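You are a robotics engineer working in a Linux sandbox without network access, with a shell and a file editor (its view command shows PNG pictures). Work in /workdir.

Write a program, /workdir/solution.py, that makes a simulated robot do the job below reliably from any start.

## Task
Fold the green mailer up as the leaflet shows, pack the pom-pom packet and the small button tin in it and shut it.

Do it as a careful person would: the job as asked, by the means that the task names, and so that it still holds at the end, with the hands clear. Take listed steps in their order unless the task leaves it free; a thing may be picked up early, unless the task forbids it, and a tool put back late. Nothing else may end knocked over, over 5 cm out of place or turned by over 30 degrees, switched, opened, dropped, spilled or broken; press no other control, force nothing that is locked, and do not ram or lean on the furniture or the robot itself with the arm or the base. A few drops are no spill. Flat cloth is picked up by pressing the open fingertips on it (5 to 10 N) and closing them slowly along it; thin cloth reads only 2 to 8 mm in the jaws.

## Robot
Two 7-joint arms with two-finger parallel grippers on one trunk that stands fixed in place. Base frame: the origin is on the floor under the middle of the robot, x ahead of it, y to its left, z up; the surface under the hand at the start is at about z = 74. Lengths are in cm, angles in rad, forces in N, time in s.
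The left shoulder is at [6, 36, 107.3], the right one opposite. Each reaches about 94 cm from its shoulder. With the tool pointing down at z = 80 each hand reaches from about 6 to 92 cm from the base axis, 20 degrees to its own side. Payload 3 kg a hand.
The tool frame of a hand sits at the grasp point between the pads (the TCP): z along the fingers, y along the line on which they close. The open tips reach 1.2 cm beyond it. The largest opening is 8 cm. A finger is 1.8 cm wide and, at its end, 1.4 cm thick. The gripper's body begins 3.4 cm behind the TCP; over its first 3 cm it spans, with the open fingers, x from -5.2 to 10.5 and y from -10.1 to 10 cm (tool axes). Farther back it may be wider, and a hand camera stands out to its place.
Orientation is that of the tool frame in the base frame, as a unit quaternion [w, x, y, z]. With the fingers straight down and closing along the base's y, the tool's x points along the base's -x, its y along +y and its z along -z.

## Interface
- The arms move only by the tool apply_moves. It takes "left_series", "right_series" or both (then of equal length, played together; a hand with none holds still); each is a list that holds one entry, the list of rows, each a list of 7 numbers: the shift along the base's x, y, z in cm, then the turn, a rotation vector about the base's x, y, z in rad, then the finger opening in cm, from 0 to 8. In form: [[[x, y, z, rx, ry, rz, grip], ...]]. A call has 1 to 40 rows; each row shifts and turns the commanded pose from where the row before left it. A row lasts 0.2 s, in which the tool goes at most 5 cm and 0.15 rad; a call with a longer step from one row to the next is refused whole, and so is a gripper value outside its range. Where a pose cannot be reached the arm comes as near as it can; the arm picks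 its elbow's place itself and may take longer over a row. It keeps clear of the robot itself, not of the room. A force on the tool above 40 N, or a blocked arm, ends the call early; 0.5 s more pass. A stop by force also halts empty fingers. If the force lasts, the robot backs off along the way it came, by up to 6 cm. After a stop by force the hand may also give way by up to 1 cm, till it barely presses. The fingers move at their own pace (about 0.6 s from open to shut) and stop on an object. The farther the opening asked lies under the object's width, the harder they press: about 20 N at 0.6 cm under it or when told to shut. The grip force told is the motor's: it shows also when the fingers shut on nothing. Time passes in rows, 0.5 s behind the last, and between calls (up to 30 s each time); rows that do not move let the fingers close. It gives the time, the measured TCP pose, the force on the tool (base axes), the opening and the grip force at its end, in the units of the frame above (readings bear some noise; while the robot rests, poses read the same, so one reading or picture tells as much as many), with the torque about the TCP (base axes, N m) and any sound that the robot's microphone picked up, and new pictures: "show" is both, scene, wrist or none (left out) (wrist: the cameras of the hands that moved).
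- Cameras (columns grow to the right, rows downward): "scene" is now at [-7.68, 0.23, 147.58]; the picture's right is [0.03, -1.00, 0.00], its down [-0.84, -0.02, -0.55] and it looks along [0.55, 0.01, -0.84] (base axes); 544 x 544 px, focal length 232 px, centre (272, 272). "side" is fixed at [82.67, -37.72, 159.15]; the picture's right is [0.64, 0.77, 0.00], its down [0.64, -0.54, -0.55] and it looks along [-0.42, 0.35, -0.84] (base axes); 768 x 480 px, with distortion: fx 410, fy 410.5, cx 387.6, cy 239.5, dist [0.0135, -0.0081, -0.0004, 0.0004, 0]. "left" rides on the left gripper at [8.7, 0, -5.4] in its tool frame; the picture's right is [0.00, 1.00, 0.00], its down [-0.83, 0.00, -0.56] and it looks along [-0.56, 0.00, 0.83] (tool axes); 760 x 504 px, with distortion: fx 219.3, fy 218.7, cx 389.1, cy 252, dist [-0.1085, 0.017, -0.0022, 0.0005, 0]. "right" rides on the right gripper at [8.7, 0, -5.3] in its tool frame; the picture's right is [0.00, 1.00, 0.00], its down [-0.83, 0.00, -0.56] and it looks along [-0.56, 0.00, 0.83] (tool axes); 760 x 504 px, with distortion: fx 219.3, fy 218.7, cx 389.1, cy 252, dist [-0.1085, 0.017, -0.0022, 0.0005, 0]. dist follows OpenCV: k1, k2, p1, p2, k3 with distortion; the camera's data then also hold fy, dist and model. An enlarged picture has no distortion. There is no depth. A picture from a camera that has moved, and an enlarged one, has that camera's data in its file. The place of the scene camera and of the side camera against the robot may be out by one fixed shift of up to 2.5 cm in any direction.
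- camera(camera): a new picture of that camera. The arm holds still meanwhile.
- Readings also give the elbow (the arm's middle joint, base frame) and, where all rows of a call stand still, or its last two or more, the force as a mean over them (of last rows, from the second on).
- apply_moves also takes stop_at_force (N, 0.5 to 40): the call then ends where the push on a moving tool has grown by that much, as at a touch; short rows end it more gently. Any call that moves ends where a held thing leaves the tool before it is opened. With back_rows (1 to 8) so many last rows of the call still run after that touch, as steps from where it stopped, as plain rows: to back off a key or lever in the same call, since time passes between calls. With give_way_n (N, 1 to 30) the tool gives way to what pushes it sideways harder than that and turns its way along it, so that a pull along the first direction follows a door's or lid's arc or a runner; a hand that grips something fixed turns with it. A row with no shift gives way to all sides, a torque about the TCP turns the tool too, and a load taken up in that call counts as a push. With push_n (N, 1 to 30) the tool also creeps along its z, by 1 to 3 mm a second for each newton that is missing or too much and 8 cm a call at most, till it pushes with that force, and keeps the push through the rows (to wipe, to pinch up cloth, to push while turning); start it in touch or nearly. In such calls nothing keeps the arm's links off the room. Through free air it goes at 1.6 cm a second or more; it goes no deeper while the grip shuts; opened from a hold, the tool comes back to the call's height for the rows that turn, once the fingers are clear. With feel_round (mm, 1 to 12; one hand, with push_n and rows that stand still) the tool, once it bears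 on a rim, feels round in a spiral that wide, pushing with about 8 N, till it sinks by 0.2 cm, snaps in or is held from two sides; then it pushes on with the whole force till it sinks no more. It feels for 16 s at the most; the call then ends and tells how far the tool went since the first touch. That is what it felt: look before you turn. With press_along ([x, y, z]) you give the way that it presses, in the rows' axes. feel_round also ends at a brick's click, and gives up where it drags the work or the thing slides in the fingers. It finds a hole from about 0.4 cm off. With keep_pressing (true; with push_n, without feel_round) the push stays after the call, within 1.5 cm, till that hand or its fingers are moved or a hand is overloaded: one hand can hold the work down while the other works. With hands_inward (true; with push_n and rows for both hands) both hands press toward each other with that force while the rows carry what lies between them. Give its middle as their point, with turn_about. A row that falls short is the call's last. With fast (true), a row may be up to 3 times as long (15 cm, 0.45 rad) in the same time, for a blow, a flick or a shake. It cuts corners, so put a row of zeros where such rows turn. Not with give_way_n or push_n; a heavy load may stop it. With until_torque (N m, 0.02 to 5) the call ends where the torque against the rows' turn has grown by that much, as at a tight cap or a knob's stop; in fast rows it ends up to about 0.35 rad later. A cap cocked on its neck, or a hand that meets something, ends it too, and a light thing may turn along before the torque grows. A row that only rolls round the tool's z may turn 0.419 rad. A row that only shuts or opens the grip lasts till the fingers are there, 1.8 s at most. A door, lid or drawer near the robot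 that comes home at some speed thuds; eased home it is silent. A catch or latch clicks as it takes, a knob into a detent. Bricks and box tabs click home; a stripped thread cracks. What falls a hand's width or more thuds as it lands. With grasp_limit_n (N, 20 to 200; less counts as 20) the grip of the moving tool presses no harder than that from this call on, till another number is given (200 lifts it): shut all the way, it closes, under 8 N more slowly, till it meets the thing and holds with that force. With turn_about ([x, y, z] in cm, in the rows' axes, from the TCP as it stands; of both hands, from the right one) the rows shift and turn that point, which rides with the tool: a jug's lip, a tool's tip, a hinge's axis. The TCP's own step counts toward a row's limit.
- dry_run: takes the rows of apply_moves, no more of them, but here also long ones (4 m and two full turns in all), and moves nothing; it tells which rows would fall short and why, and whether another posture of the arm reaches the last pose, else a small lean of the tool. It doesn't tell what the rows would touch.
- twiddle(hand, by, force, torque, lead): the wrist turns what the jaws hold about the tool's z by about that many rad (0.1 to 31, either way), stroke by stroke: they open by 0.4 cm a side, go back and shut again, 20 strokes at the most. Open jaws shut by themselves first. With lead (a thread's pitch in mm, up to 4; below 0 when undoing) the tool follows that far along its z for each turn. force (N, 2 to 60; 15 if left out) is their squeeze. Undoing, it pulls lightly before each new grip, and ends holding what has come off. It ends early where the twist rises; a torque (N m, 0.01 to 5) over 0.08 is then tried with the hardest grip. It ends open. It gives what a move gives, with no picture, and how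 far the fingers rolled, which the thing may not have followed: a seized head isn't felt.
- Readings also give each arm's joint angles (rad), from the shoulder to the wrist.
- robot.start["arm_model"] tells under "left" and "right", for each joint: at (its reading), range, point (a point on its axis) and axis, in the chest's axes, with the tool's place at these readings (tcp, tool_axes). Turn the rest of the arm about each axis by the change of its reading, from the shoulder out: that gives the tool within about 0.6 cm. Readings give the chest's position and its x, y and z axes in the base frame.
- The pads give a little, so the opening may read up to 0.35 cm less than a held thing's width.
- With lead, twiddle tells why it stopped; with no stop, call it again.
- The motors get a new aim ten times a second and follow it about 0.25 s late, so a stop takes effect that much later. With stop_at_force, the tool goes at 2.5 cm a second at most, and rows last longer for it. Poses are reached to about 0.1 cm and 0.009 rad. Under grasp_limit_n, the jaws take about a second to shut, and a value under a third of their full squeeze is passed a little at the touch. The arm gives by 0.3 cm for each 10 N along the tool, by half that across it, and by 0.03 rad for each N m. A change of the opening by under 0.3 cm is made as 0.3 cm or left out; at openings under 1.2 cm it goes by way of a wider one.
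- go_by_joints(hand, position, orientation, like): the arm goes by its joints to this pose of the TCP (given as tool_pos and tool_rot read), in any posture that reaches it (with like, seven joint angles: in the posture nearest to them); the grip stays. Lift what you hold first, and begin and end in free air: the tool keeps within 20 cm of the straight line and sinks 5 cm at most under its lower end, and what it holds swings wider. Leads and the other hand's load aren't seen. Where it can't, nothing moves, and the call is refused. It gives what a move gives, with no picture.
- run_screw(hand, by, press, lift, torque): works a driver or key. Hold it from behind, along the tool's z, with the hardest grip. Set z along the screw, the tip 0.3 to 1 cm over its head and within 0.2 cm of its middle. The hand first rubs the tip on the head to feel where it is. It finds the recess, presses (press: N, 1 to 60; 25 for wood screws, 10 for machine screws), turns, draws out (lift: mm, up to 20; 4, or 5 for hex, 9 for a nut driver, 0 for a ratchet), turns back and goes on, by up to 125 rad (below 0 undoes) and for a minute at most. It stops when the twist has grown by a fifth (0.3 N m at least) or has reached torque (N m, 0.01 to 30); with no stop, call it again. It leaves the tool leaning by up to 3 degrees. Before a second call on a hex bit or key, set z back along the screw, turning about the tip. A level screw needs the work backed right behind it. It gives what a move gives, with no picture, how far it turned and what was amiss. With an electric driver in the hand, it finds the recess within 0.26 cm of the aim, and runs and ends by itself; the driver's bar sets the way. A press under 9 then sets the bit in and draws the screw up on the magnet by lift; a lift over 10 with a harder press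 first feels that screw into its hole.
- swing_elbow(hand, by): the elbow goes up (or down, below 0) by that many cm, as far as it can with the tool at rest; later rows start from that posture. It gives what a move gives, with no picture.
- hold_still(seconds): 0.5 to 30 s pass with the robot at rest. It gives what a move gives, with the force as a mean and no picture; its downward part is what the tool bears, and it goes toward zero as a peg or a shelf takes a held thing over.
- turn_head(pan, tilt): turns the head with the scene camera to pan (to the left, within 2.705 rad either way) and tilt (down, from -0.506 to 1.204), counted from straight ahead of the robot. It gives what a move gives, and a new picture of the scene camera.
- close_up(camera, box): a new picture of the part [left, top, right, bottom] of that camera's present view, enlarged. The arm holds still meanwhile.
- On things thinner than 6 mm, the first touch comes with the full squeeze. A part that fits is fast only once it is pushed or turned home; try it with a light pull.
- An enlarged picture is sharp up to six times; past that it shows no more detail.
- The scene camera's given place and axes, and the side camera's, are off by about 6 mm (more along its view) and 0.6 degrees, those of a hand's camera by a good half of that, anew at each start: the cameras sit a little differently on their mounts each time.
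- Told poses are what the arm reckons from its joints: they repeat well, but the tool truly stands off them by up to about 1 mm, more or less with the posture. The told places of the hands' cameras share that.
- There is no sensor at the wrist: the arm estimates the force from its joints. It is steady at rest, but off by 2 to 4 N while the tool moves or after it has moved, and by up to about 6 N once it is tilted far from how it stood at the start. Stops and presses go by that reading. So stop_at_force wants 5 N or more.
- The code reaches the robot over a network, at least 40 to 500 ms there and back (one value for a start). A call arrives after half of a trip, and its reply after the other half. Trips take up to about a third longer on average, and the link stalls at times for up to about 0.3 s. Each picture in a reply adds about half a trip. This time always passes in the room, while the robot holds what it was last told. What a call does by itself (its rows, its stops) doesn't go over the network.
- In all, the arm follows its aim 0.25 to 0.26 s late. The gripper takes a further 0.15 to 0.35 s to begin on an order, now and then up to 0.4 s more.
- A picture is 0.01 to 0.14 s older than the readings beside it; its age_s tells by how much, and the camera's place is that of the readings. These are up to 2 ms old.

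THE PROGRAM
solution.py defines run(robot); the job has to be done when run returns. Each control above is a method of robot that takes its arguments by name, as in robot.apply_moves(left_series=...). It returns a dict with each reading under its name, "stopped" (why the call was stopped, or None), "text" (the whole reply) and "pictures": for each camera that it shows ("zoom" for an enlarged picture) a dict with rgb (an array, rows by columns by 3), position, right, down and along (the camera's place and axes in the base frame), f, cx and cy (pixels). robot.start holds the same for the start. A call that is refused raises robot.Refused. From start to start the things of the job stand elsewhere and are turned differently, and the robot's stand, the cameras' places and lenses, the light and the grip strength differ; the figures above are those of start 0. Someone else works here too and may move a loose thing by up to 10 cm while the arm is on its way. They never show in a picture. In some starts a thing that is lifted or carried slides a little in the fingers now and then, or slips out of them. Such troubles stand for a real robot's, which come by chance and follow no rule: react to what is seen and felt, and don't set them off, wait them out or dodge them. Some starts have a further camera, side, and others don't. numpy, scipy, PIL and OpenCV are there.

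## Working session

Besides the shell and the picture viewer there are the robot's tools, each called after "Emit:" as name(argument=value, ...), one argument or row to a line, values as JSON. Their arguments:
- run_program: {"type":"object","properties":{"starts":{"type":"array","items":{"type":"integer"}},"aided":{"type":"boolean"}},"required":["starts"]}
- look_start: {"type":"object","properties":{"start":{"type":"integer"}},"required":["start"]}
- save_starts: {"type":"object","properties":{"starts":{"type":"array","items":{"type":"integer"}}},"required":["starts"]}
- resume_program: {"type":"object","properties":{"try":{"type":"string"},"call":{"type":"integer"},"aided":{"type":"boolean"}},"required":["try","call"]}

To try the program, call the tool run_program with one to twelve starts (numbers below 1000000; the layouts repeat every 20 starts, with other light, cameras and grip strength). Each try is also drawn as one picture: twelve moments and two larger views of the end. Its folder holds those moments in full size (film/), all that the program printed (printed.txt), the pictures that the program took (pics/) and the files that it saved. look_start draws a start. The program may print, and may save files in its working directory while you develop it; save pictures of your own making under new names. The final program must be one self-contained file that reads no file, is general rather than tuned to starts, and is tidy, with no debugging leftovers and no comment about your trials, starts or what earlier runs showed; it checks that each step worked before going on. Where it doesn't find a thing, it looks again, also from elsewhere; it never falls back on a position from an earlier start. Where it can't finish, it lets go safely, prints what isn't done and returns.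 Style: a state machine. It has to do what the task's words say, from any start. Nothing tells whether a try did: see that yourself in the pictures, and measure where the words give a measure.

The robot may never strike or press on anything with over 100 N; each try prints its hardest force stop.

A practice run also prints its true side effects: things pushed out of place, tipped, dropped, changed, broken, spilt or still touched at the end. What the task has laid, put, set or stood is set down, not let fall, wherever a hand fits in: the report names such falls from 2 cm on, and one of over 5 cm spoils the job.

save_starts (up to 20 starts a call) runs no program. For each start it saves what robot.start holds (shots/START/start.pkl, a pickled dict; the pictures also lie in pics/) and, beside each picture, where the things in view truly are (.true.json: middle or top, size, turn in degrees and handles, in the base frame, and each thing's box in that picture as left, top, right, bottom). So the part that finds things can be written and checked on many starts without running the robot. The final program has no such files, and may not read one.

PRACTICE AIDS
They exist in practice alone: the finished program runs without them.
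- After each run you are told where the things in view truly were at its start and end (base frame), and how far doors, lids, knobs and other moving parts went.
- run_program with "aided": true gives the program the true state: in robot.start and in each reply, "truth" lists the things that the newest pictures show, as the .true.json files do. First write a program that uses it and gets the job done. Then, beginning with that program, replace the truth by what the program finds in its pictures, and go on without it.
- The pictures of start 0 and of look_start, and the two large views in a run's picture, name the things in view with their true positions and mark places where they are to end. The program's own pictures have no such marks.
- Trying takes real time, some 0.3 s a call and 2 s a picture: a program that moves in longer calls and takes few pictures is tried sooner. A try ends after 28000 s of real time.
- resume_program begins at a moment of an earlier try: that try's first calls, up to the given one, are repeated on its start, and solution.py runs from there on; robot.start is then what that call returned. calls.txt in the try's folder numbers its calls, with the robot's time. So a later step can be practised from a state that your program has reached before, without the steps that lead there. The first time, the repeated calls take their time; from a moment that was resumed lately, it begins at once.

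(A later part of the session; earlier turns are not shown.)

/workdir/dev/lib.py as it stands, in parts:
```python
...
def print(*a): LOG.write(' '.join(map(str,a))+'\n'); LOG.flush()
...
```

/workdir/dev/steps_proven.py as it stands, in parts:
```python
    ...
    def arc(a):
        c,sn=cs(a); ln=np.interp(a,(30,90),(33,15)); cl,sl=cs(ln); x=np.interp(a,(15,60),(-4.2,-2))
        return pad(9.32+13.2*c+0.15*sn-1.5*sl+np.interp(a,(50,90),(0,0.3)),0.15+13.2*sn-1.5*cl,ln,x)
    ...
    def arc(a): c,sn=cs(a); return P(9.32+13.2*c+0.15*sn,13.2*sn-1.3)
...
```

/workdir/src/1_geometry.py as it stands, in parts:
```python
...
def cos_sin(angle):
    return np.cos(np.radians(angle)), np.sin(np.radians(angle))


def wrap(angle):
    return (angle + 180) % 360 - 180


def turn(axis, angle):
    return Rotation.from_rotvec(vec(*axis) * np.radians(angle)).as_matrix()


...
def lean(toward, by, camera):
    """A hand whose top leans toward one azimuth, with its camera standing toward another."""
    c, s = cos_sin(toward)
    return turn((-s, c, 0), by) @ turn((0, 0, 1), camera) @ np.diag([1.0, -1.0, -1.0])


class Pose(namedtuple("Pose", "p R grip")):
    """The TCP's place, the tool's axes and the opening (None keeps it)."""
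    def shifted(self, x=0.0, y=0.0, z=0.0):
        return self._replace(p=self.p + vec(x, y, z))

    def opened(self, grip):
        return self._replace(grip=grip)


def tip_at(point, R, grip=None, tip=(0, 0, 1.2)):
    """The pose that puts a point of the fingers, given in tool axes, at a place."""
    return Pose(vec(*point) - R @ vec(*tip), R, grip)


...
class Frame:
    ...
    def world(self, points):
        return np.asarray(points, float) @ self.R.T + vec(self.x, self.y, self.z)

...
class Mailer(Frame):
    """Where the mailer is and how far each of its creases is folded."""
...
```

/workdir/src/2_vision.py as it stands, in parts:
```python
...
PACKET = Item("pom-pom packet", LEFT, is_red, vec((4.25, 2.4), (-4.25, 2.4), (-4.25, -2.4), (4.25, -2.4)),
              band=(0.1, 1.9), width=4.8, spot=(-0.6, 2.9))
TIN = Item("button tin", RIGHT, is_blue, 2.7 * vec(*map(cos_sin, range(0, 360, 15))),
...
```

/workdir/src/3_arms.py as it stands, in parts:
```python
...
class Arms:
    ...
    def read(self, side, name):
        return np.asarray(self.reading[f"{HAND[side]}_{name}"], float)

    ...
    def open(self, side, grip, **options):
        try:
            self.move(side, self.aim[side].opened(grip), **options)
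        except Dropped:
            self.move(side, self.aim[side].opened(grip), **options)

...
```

```bash
cd /workdir; sed -i 's/band=(0.1, 1.9)/band=(0.5, 2.1)/' src/2_vision.py
cat > src/4_strokes.py <<'E'

# ---------------------------------------------------------------- holds and strokes

DOWN = lean(0, 0, 180)
Leg = namedtuple("Leg", "poses speed spin dwell", defaults=(3.0, 0.14, 0))
Stroke = namedtuple("Stroke", "like legs")  # the arm's posture, and the legs to play in it
Hold = namedtuple("Hold", "like pose way newtons")  # a pinch if newtons is 0; way leads off it

ON_BASE = Hold((40, 35, 0, 120, 25, 58, 20), tip_at((2.7, 3, 0.8), lean(0, 38, 180), 8), (2, 0, 8), 24)
ON_BACK = Hold((40, 35, 0, 120, 25, 58, 20), tip_at((10, 4, 0.8), lean(0, 38, 180), 8), (5, 1, 9), 16)
ON_SIDE = Hold((-20, 30, 30, 141, -30, 12, -55), tip_at((0, 20.3, 0.45), lean(90, 10, 90), 8), (0, 2, 9), 15)
ON_RIM = Hold((0, 25, 15, 130, 90, 80, 15), tip_at((0, 9.15, 6.6), lean(90, 78, -90), 8, (-0.9, 0, 1)), (0, 5, 4), 16)
HANDLE = Hold((-15, 10, 40, 140, 0, 30, -70), tip_at((-WALL_X, 6, 4.6), lean(90, 15, 90), 4), (0, 0, 7), 0)
FRONT_PINCH = Hold((-15, -1, 28, 147, 59, 42, -126), tip_at((-WALL_X, 5.9, 5.2), lean(90, 36, 90), 4), (0, 1, 7), 0)
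SIDE_PINCH = Hold((0, 15, 35, 150, -130, 50, -26), tip_at((-1.7, 9, 5.3), lean(180, 55, 0), 3.5), (-3, 0, 5), 0)


def front_wall_stroke():
    """Catch the overhanging edge on the fingers' slant, then carry the wall well past upright."""
    def by_slant(angle):
        c, s = cos_sin(angle)
        return tip_at((-WALL_X - 6.02 * c, 3, 6.02 * s), lean(180, 28, 0), 0, (0.9, 0, 0.1))

    def by_tip(angle):
        c, s = cos_sin(angle)
        R = lean(180, np.interp(angle, (60, 90, 145), (28, 15, 30)), 0)
        return tip_at((-WALL_X - 5.1 * c - 0.15 * s, 3, 0.15 + 5.1 * s - 0.15 * c), R, 0, (0.8, 0, 1.15))

    start = by_slant(0)
    return Stroke((20, 28, 38, 149, -104, 40, -26), [
        Leg([start.shifted(-1.5, 0, 12), start.shifted(-1.5, 0, 3)]),
        Leg([start.shifted(-1.3, 0, -0.4)], 1.0),
        Leg([start.shifted(-0.5, 0, -0.4), *map(by_slant, range(0, 31, 5))], 0.25),
        Leg([*map(by_tip, (*range(30, 141, 10), 146))], 0.6, dwell=6),
        Leg([*map(by_tip, range(140, 59, -10)), by_tip(60).shifted(-1, 0, 5)], 1.0)])


def tilted_handle(angle):
    """The pinch on the front wall, with the base lifted about the back wall's crease."""
    c, s = cos_sin(angle)
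    R, foot = turn((0, 1, 0), 0.4 * angle), vec(-WALL_X, 0, 0)
    return Pose(vec(WALL_X - 2 * WALL_X * c, 0, 2 * WALL_X * s) + R @ (HANDLE.pose.p - foot), R @ HANDLE.pose.R, None)


def back_wall_stroke(rest):
    """Get under the raised end of the lid, sweep it over and slide down to press the wall itself."""
    def behind(angle, radius, slant):
        c, s = cos_sin(angle)
        R, out = lean(0, slant, 180), vec(s, 0, -c)
        tip = min(vec((0.9, 0, 1), (0.7, 0, 1.2), (-0.9, 0, 1), (-0.7, 0, 1.2)), key=lambda corner: R @ corner @ out)
        return tip_at(vec(WALL_X + radius * c, 0, 0.15 + radius * s) + 0.15 * out, R, 0, tip)

    rise = [behind(a, np.interp(a, (rest, 55, 100), (22.6, 22.1, 21)), np.interp(a, (20, 100), (-10, 18)))
            for a in np.linspace(rest - 3, 100, 14)]
    over = [behind(*key) for key in ((120, 21, 25), (128, 17, 33), (135, 12, 33), (142, 8, 30),
                                     (147, 5.8, 25), (152, 5.7, 21), (158, 5.7, 17))]
    start, end = behind(rest - 5, 24.8, -10), behind(78, 21, 13)
    return Stroke((20, 45, 18, 80, -20, 55, 32), [
        Leg([start.shifted(-6, 8, 12), start.shifted(z=7), start]),
        Leg(rise + over[:4], 1.1),
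        Leg(over[4:], 0.4, dwell=6),
        Leg([*over[-2::-1], rise[-1], end, end.shifted(z=5), end.shifted(-2, 20, 5)], 1.5)])


def flap_pusher(hinge, angle, toward, slant, camera, grip, radius, height):
    """Open jaws astride an upright flap, the outer pad bearing on it as it swings to the front."""
    c, s = cos_sin(angle)
    R, along, inward = lean(toward, slant, camera), vec(-s, c, 0), vec(-c, -s, 0)
    y = -np.sign(R[:, 1] @ inward) * grip / 2
    pose = tip_at(vec(*hinge, height) + radius * along, R, grip, (0, y, 1.2))
    pad = pose.p + vec(*[(x, y, z) for x in (-0.9, 0.9) for z in (0, 1.2)]) @ R.T
    return pose.shifted(*-inward * (((pad - vec(*hinge, 0)) @ inward).max() + CARD / 2))


def back_ear_stroke():
    way = [flap_pusher((WALL_X, 8.99), *key) for key in (
        (0, 88, 28, 92, 8, 4.5, 1.4), (15, 90, 28, 96, 7.8, 4.5, 1.4), (30, 94, 28, 106, 6.8, 4.5, 1.7),
        (50, 102, 25, 130, 5.4, 4.5, 2.8), (70, 120, 17, 156, 4.4, 4.5, 3.6), (90, 180, 13, 174, 3.4, 4.5, 3.8),
        (110, 200, 15, 180, 3, 4.5, 4), (130, 200, 16, 180, 3, 4.4, 4.1), (150, 195, 17, 180, 3, 4.3, 4.2),
        (165, 190, 17, 180, 3, 4.2, 4.2), (175, 190, 17, 180, 3, 4.2, 4.2))]
    loose = way[5].opened(4)
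    return Stroke((-10, 22, 23, 131, 50, 34, -122), [
        Leg([way[0].shifted(2.5, 6, 3), way[0].shifted(2.5)]),
        Leg(way[:9], 0.5, 0.08),
        Leg(way[9:], 0.4, dwell=5),
        Leg([*way[9:5:-1], loose, loose.shifted(-1, 1, 6)], 1.2)])


def front_ear_stroke():
    def pushing(angle):
        c, s = cos_sin(angle)
        radius, height = np.interp(angle, (-20, 40), (4.4, 4.1)), np.interp(angle, (30, 145), (2.3, 3.5))
        point = vec(-WALL_X, 8.99, height) + radius * vec(s, c, 0) - CARD / 2 * vec(c, -s, 0)
        return tip_at(point, lean(90, 38, 180), 8, (np.interp(angle, (85, 95), (-0.8, 0.8)), 4, 1.2))

    way = [*map(pushing, (*range(-20, 121, 20), 135, 145))]
    return Stroke((10, 10, 10, 140, 80, 30, -50), [
        Leg([way[0].shifted(-2, 2, 6), way[0].shifted(-2, 0, 0.3), way[0]], 2.0),
        Leg(way[:3], 0.5, 0.1),
        Leg(way[3:], 0.7, 0.1, dwell=5),
        Leg([*way[8:4:-1], way[5].shifted(0, 2, 6)], 1.2)])


def back_wall_nudge():
    """Tip the back wall in by its lid and let it come back slowly, so that it stays upright."""
    def at(x, y, z):
        return tip_at((x, y, z), DOWN, 0)

    return Stroke((10, 10, 10, 130, 0, 40, 20), [
        Leg([at(4, 20, 27), at(15.5, 4, 27), at(15.5, 4, 20)]),
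        Leg([at(10, 4, 21), at(3.3, 4, 21.3)], 0.8, dwell=2),
        Leg([at(9, 4, 21.3), at(11, 4, 27)], 0.5),
        Leg([at(2, 20, 27)])])


def side_hook(x, y, z, slant=33):
    return tip_at((x, y, z), lean(90, slant, 180), 8, (0, 4, 1.2))


def side_arc(angle):
    """The outer pad under the end of the side's panels, which stand at an angle."""
    (c, s), slant = cos_sin(angle), np.interp(angle, (30, 90), (33, 15))
    lean_c, lean_s = cos_sin(slant)
    y = SIDE_Y + 13.2 * c + 0.15 * s - 1.5 * lean_s + np.interp(angle, (50, 90), (0, 0.3))
    return side_hook(np.interp(angle, (15, 60), (-4.2, -2)), y, 0.15 + 13.2 * s - 1.5 * lean_c, slant)


def roll_stroke():
    """Stand the side up, roll its inner panel over the ears and squeeze it till its tabs drop in."""
    def jaws(y, z, grip, slant=19):
        c, s = cos_sin(slant)
        return Pose(vec(np.interp(z, (5, 10), (-1.8, -3)), y + grip / 2, z + 1.2 * c + 0.7 * s), lean(180, slant, 180), grip)

    def standing(angle):
        c, s = cos_sin(angle)
        return jaws(SIDE_Y + 13.2 * c + 0.15 * s + 1.45, 13.2 * s - 2, 4.9)

    def rolling(angle):
        (c, s), (half_c, half_s) = cos_sin(angle), cos_sin(angle / 2)
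        radius = np.interp(angle, (0, 90), (4.7, 5.4))
        return jaws(SIDE_Y - 0.68 * half_s - radius * s + 0.15 * c + 1.45, 6.46 + 0.68 * half_c + radius * c + 0.15 * s, 4.9)

    def astride(angle):
        c, s = cos_sin(angle)
        y = 8.64 - 4.05 * c - 0.15 * s
        return jaws(y, 6.55 - 4.05 * s + 0.15 * c, 9.5 - y, np.interp(angle, (10, 50), (19, 4)))

    low = astride(70)
    squeeze = [Pose(vec(-1.8, y, low.p[2] - 0.1), low.R, grip) for y, grip in ((8.6, 1.8), (8.8, 1.4), (9, 0))]
    return Stroke(None, [
        Leg([standing(38).shifted(z=8), standing(38)], 2.0),
        Leg([*map(standing, range(38, 91, 4))], 0.8),
        Leg([*map(rolling, range(10, 91, 10))], 0.6),
        *[Leg([astride(angle)], 0.25) for angle in (10, 25, 40, 50, 60, 70)],
        *[Leg([pose], 0.1, dwell=0 if pose.grip else 1) for pose in squeeze]])


def wing_stroke():
    """Like a back ear, but higher and ahead of the hinge, as the lid gives way to the push."""
    way = [flap_pusher((5.3 - 2.2 * cos_sin(key[0])[0] * min(1, (key[0] + 5) / 20), 8.2), *key, 4, 11.5) for key in (
        (-5, 88, 28, 92, 8), (15, 90, 28, 96, 7.8), (30, 94, 28, 106, 6.8), (50, 102, 25, 130, 5.4),
        (70, 120, 19, 156, 4.4), (90, 180, 18, 174, 3.4), (110, 195, 20, 180, 3), (130, 195, 20, 180, 3),
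        (145, 190, 20, 180, 3), (155, 190, 20, 180, 3))]
    loose = way[5].opened(4.5)
    return Stroke((-10, 18, 33, 135, 41, 26, -104), [
        Leg([way[0].shifted(2.5, 8, 3), way[0].shifted(2.5)]),
        Leg(way, 0.5, 0.08, dwell=5),
        Leg(way[-2:4:-1], 1.2),
        Leg([loose, loose.shifted(-3, 1, 8), loose.shifted(-5, 14, 9)])])


def lid_end(lid, y):
    """The flap's crease, with the lid leaning forward by an angle from upright."""
    c, s = cos_sin(lid)
    return LID_HINGE + vec(-LID_LENGTH * s, y, LID_LENGTH * c)


def flap_stroke(rest):
    """Pinch the tuck flap and kink it against the lid, which bends back meanwhile."""
    def along_flap(lid, flap, grip=None, radius=4.6):
        c, s = cos_sin(flap)
        return Pose(lid_end(lid, 3.5) + radius * vec(-s, 0, c), lean(180, flap, 90), grip)

    start = along_flap(rest, rest, 4)
    return Stroke((-10, 24, 46, 112, -21, 53, -44), [
        Leg([start.shifted(0, 16, 8), start.shifted(z=6), start], 2.0),
        Leg([start.opened(1.2)]), Leg([start.opened(0)]),
        Leg([along_flap(*key) for key in ((-12, 15), (-25, 30), (-35, 45), (-45, 60))], 0.5, 0.08, dwell=5),
        Leg([along_flap(-30, 45), along_flap(-20, 40)], 0.7),
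        Leg([along_flap(-20, 40, 4)]), Leg([along_flap(-20, 40, 4, 10)])])


def closing_stroke():
    """Take lid and flap between the fingertips, steer the flap in behind the front wall and press home."""
    def jaws(front, slant, grip):
        c, s = cos_sin(slant)
        return tip_at(front + vec(c, 0, s) * grip / 2, lean(180, slant, 90), grip)

    def on_flap(lid, flap, slant, slack=0.0):
        c, s = cos_sin(lid + flap)
        front = lid_end(lid, 3) + 4.2 * vec(-s, 0, c) + 0.15 * vec(c, 0, s)
        (c, s), across = cos_sin(lid), cos_sin(lid - slant)[0]
        return jaws(front, slant, min(8, (0.15 - (front - lid_end(lid, 3)) @ vec(c, 0, s)) / across + slack))

    def on_lid(lid, x, z):
        (c, s), front = cos_sin(lid), vec(x, 3, z)
        return jaws(front, np.degrees(np.arcsin((0.15 - (front - LID_HINGE) @ vec(c, 0, s)) / 6)) - 90 + lid, 6)

    steer = [on_flap(*key) for key in (
        (-20, 70, -15, 3.6), (-18, 90, -15, 3.6), (-17, 104, -15, 3.6), (-17, 104, -15, 2.4), (-17, 104, -15, 1.2),
        (-15, 105, -15), (0, 109, -13), (15, 109, -5), (30, 109, 5), (45, 109, 14), (55, 109, 17), (60, 108, 18))]
    home = [on_lid(*key) for key in ((66, -4.8, 7.1), (72, -4.9, 7.1), (78, -5.1, 7.1), (84, -5.6, 7.3),
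                                     (89, -6, 7.3), (93, -6, 7.3), (96, -6, 7.3))]
    return Stroke((-10, 24, 46, 112, -21, 53, -44), [
        Leg([steer[0].shifted(0, 16, 7), steer[0].shifted(z=5), steer[0].shifted(z=1)], 2.0),
        *[Leg([pose], 0.5, 0.08) for pose in steer],
        *[Leg([pose], 0.3, 0.05) for pose in home[:-1]],
        Leg(home[-1:], 0.3, 0.05, dwell=6),
        Leg([home[-1].shifted(z=1)], 0.3), Leg([home[-1].shifted(z=10)])])
E
cat > src/5_pushing.py <<'E'

# ---------------------------------------------------------------- pushing the flat blank

Table = namedtuple("Table", "z edge far")
Push = namedtuple("Push", "track normal result")
GYRATION = 13.3  # how far from its centre the blank's friction acts
FINGERS = 1.45  # half the width of the shut fingertips


def flat(points):
    """Places on the table as complex numbers."""
    return np.asarray(points)[..., 0] + 1j * np.asarray(points)[..., 1]


def straight_edges():
    """Where a fingertip fits against the blank's outline: places from its centre, and inward normals."""
    outlines = [np.float32(panel.corners[:, :2]) for panel in PANELS.values()]

    def on_card(z):
        return any(cv2.pointPolygonTest(outline, (z.real, z.imag), False) >= 0 for outline in outlines)

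    rim = [(p, n) for points, normals in RIMS.values() for p, n in zip(flat(points), flat(normals))]
    fit = [(p, n) for p, n in rim if all(on_card(p + n * complex(-0.2, aside)) for aside in (-1.6, 1.6))
           and not any(on_card(p + n * complex(out, aside)) for out in (0.4, 2, 4.5) for aside in (-2, 0, 2))]
    places, normals = np.array(fit[::3]).T
    return places - flat(CENTRE), -normals


class PushPlanner:
    """Searches for pushes of one finger that bring the blank square to the table's near edge.

    A push in a fixed direction of the blank moves it along an arc. States are the place of the
    blank's centre and its heading, both as complex numbers.
    """

    def __init__(self, table):
        self.table = table
        places, normals = straight_edges()
        place, normal, skew, length = np.broadcast_arrays(
            places[:, None, None], normals[:, None, None], np.radians([-9, 0, 9])[:, None], vec(1.5, 3, 5, 8, 12, 17))
        force = normal * np.exp(1j * skew)
        rate = (np.conj(place) * force).imag / GYRATION ** 2 + 1e-9
        travel = length / abs(force + 1j * rate * place)
        keep = abs(rate * travel) < np.radians(48)
        self.place, self.normal, self.length = place[keep], normal[keep], length[keep]
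        self.pivot, self.angle = (1j * force / rate)[keep], (rate * travel)[keep]
        corners = np.vstack([panel.corners for panel in PANELS.values()])
        self.hull = flat(cv2.convexHull(np.float32(corners[:, :2]))[:, 0]) - flat(CENTRE)

    def distance(self, centre, heading):
        """How far a state is from those in which the front wall overhangs."""
        base, yaw = centre - flat(CENTRE) * heading, abs(np.angle(heading))
        ahead = np.maximum(abs(base.real - self.table.edge - 8.6) - 0.6, 0)
        return np.sqrt(ahead ** 2 + np.maximum(abs(base.imag) - 4, 0) ** 2 + (GYRATION * np.maximum(yaw - 0.1, 0)) ** 2)

    def trespass(self, centre, heading, things):
        """By how much the blank comes too near the edge, the back of the table or other things."""
        hull = centre[:, None] + heading[:, None] * self.hull
        worst = np.maximum.reduce([self.table.edge + 7 - centre.real, hull.real.max(1) - self.table.far + 2,
                                   abs(hull.imag).max(1) - 40])
        for thing in things:
            worst = np.maximum(worst, 6.5 - abs(hull - thing).min(1))
        return np.maximum(worst, 0)

    def carried(self, points, share):
        return self.pivot + (points - self.pivot) * np.exp(1j * self.angle * share)

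    def successors(self, centre, heading):
        finger = self.place - FINGERS * self.normal
        track = centre[:, None] + heading[:, None] * np.array(
            [finger - self.normal, self.carried(finger, 0.5), self.carried(finger, 1)])[:, None]
        free = ((track.real > self.table.edge + 2.5) & (track.real < min(self.table.far - 11.5, 74))
                & (abs(track.imag) < 33)).all(0)
        state, push = np.nonzero(free)
        return (state, push, centre[state] + heading[state] * self.carried(0, 1)[push],
                heading[state] * np.exp(1j * self.angle[push]))

    def plan(self, mailer, things):
        """The first push of the best series, or None if none gains anything."""
        centre, heading = np.array([flat(mailer.world(CENTRE))]), np.exp(1j * np.radians([mailer.yaw]))
        start = centre[0], heading[0]
        first, spent, best = None, np.zeros(1), (4 * self.distance(*start) + 20, None)
        for _ in range(10):
            allowed = self.trespass(centre, heading, things)
            state, push, centre, heading = self.successors(centre, heading)
            first, spent = push if first is None else first[state], spent[state] + 5 + 0.3 * self.length[push]
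            left = self.distance(centre, heading)
            order = np.argsort(spent + 2 * left)
            order = order[self.trespass(centre[order], heading[order], things) <= allowed[state[order]]]
            cell = np.round(centre[order] / 1.5) + 1000 * np.round(np.angle(heading[order]) / 0.1)
            order = order[np.sort(np.unique(cell, return_index=True)[1])[:80]]
            if not len(order):
                break
            centre, heading, first, spent, left = (a[order] for a in (centre, heading, first, spent, left))
            cost = spent + 4 * left + 6 * (left > 0)
            best = min(best, (cost.min(), first[cost.argmin()]), key=lambda option: option[0])
            if spent.min() + 5 > best[0]:
                break
        return None if best[1] is None else self.describe(best[1], mailer, *start)

    def describe(self, push, mailer, centre, heading):
        finger = self.place - FINGERS * self.normal
        track = [(finger - 1.2 * self.normal)[push]] + [self.carried(finger, s)[push] for s in np.linspace(0, 1, 7)]
        base = centre + heading * self.carried(-flat(CENTRE), 1)[push]
        result = replace(mailer, x=base.real, y=base.imag, yaw=wrap(mailer.yaw + np.degrees(self.angle[push])))
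        normal = np.degrees(np.angle(heading * self.normal[push]) + self.angle[push] / 2)
        return Push([(z.real, z.imag) for z in centre + heading * np.array(track)], normal, result)
E
cat > /tmp/t2.py <<'E'
import time,glob
exec(''.join(open(f).read() for f in sorted(glob.glob('/workdir/src/[1-5]*.py'))))
L=[(44,0,-43,28),(39,3,29,23),(49,7,52,36),(50,16,46,29),(62,2,144,43),(51,2,-9,38),(52,-12,81,33),(49,13,-71,28),(53,4,63,34),(48,-10,11,31),(47,4,-122,27),(48,4,-8,27),(35,4,-16,23),(41,4,-19,23),(42,1,0,23),(48,-5,19,35),(54,-4,-54,38),(46,-5,1,28),(50,8,3,34),(63,7,-145,38)]
rng=np.random.default_rng(0)
for x,y,a,e in L:
    P=PushPlanner(Table(74,e,max(e+47,x+30 if abs(a)<20 else 0))); M=Mailer(x,y,74,a); o=[]; t=time.time()
    for i in range(15):
        if P.distance(flat(M.world(CENTRE)),np.exp(1j*np.radians(M.yaw)))<0.8: break
        p=P.plan(M,[complex(x,35+max(y,0)/2),complex(x,-35)])
        if p is None: o.append('NONE'); break
        d=p.result.off(M)*0.07; M=replace(p.result,x=p.result.x+rng.normal()*d,y=p.result.y+rng.normal()*d,yaw=p.result.yaw+rng.normal()*3*d); o.append(f'{M.x-e:.0f},{M.y:.0f},{M.yaw:.0f}')
    print(len(P.place),f'{(time.time()-t)/max(1,len(o)):.1f}s',(x-e,y,a),*o)
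E
python3 /tmp/t2.py
```

```text
882 0.0s (16, 0, -43) 9,-1,-6
882 0.0s (16, 3, 29) 11,4,5 10,4,5
882 0.0s (13, 7, 52) 5,5,17 5,2,13 6,3,16 8,3,-1
882 0.0s (21, 16, 46) 23,14,51 23,13,57 19,15,42 18,16,39 13,16,14 12,16,8 10,14,11 11,3,7 10,4,4 9,3,5
882 0.0s (19, 2, 144) 14,3,122 11,-3,87 7,-9,50 11,-9,19 8,-0,0
882 0.0s (13, 2, -9) 12,1,2 9,-0,4
882 0.0s (19, -12, 81) 13,-9,64 4,-4,34 9,-3,-1
882 0.0s (21, 13, -71) 17,19,-66 18,12,-43 13,3,-22 9,4,1
882 0.0s (19, 4, 63) 15,6,49 8,5,10 8,3,6
882 0.0s (17, -10, 11) 14,-1,24 8,-0,0
882 0.0s (20, 4, -122) 12,-3,-107 9,1,-82 5,5,-43 11,5,-5 8,4,-2
882 0.0s (21, 4, -8) 18,-3,-12 11,3,-19 8,1,-2
882 0.0s (12, 4, -16) 9,3,0
882 0.0s (18, 4, -19) 13,3,19 12,2,21 9,3,5
882 0.0s (19, 1, 0) 15,5,-40 8,2,-2
882 0.0s (13, -5, 19) 9,-3,-6
882 0.0s (16, -4, -54) 8,-4,-24 8,-2,-2
882 0.0s (18, -5, 1) 12,-1,-33 7,-2,-6
882 0.0s (16, 8, 3) 14,7,12 11,9,-11 10,8,-11 10,2,-2
882 0.0s (25, 7, -145) 20,3,-124 13,-6,-91 8,-1,-54 12,-2,-28 8,-4,-14 8,-3,-4
```

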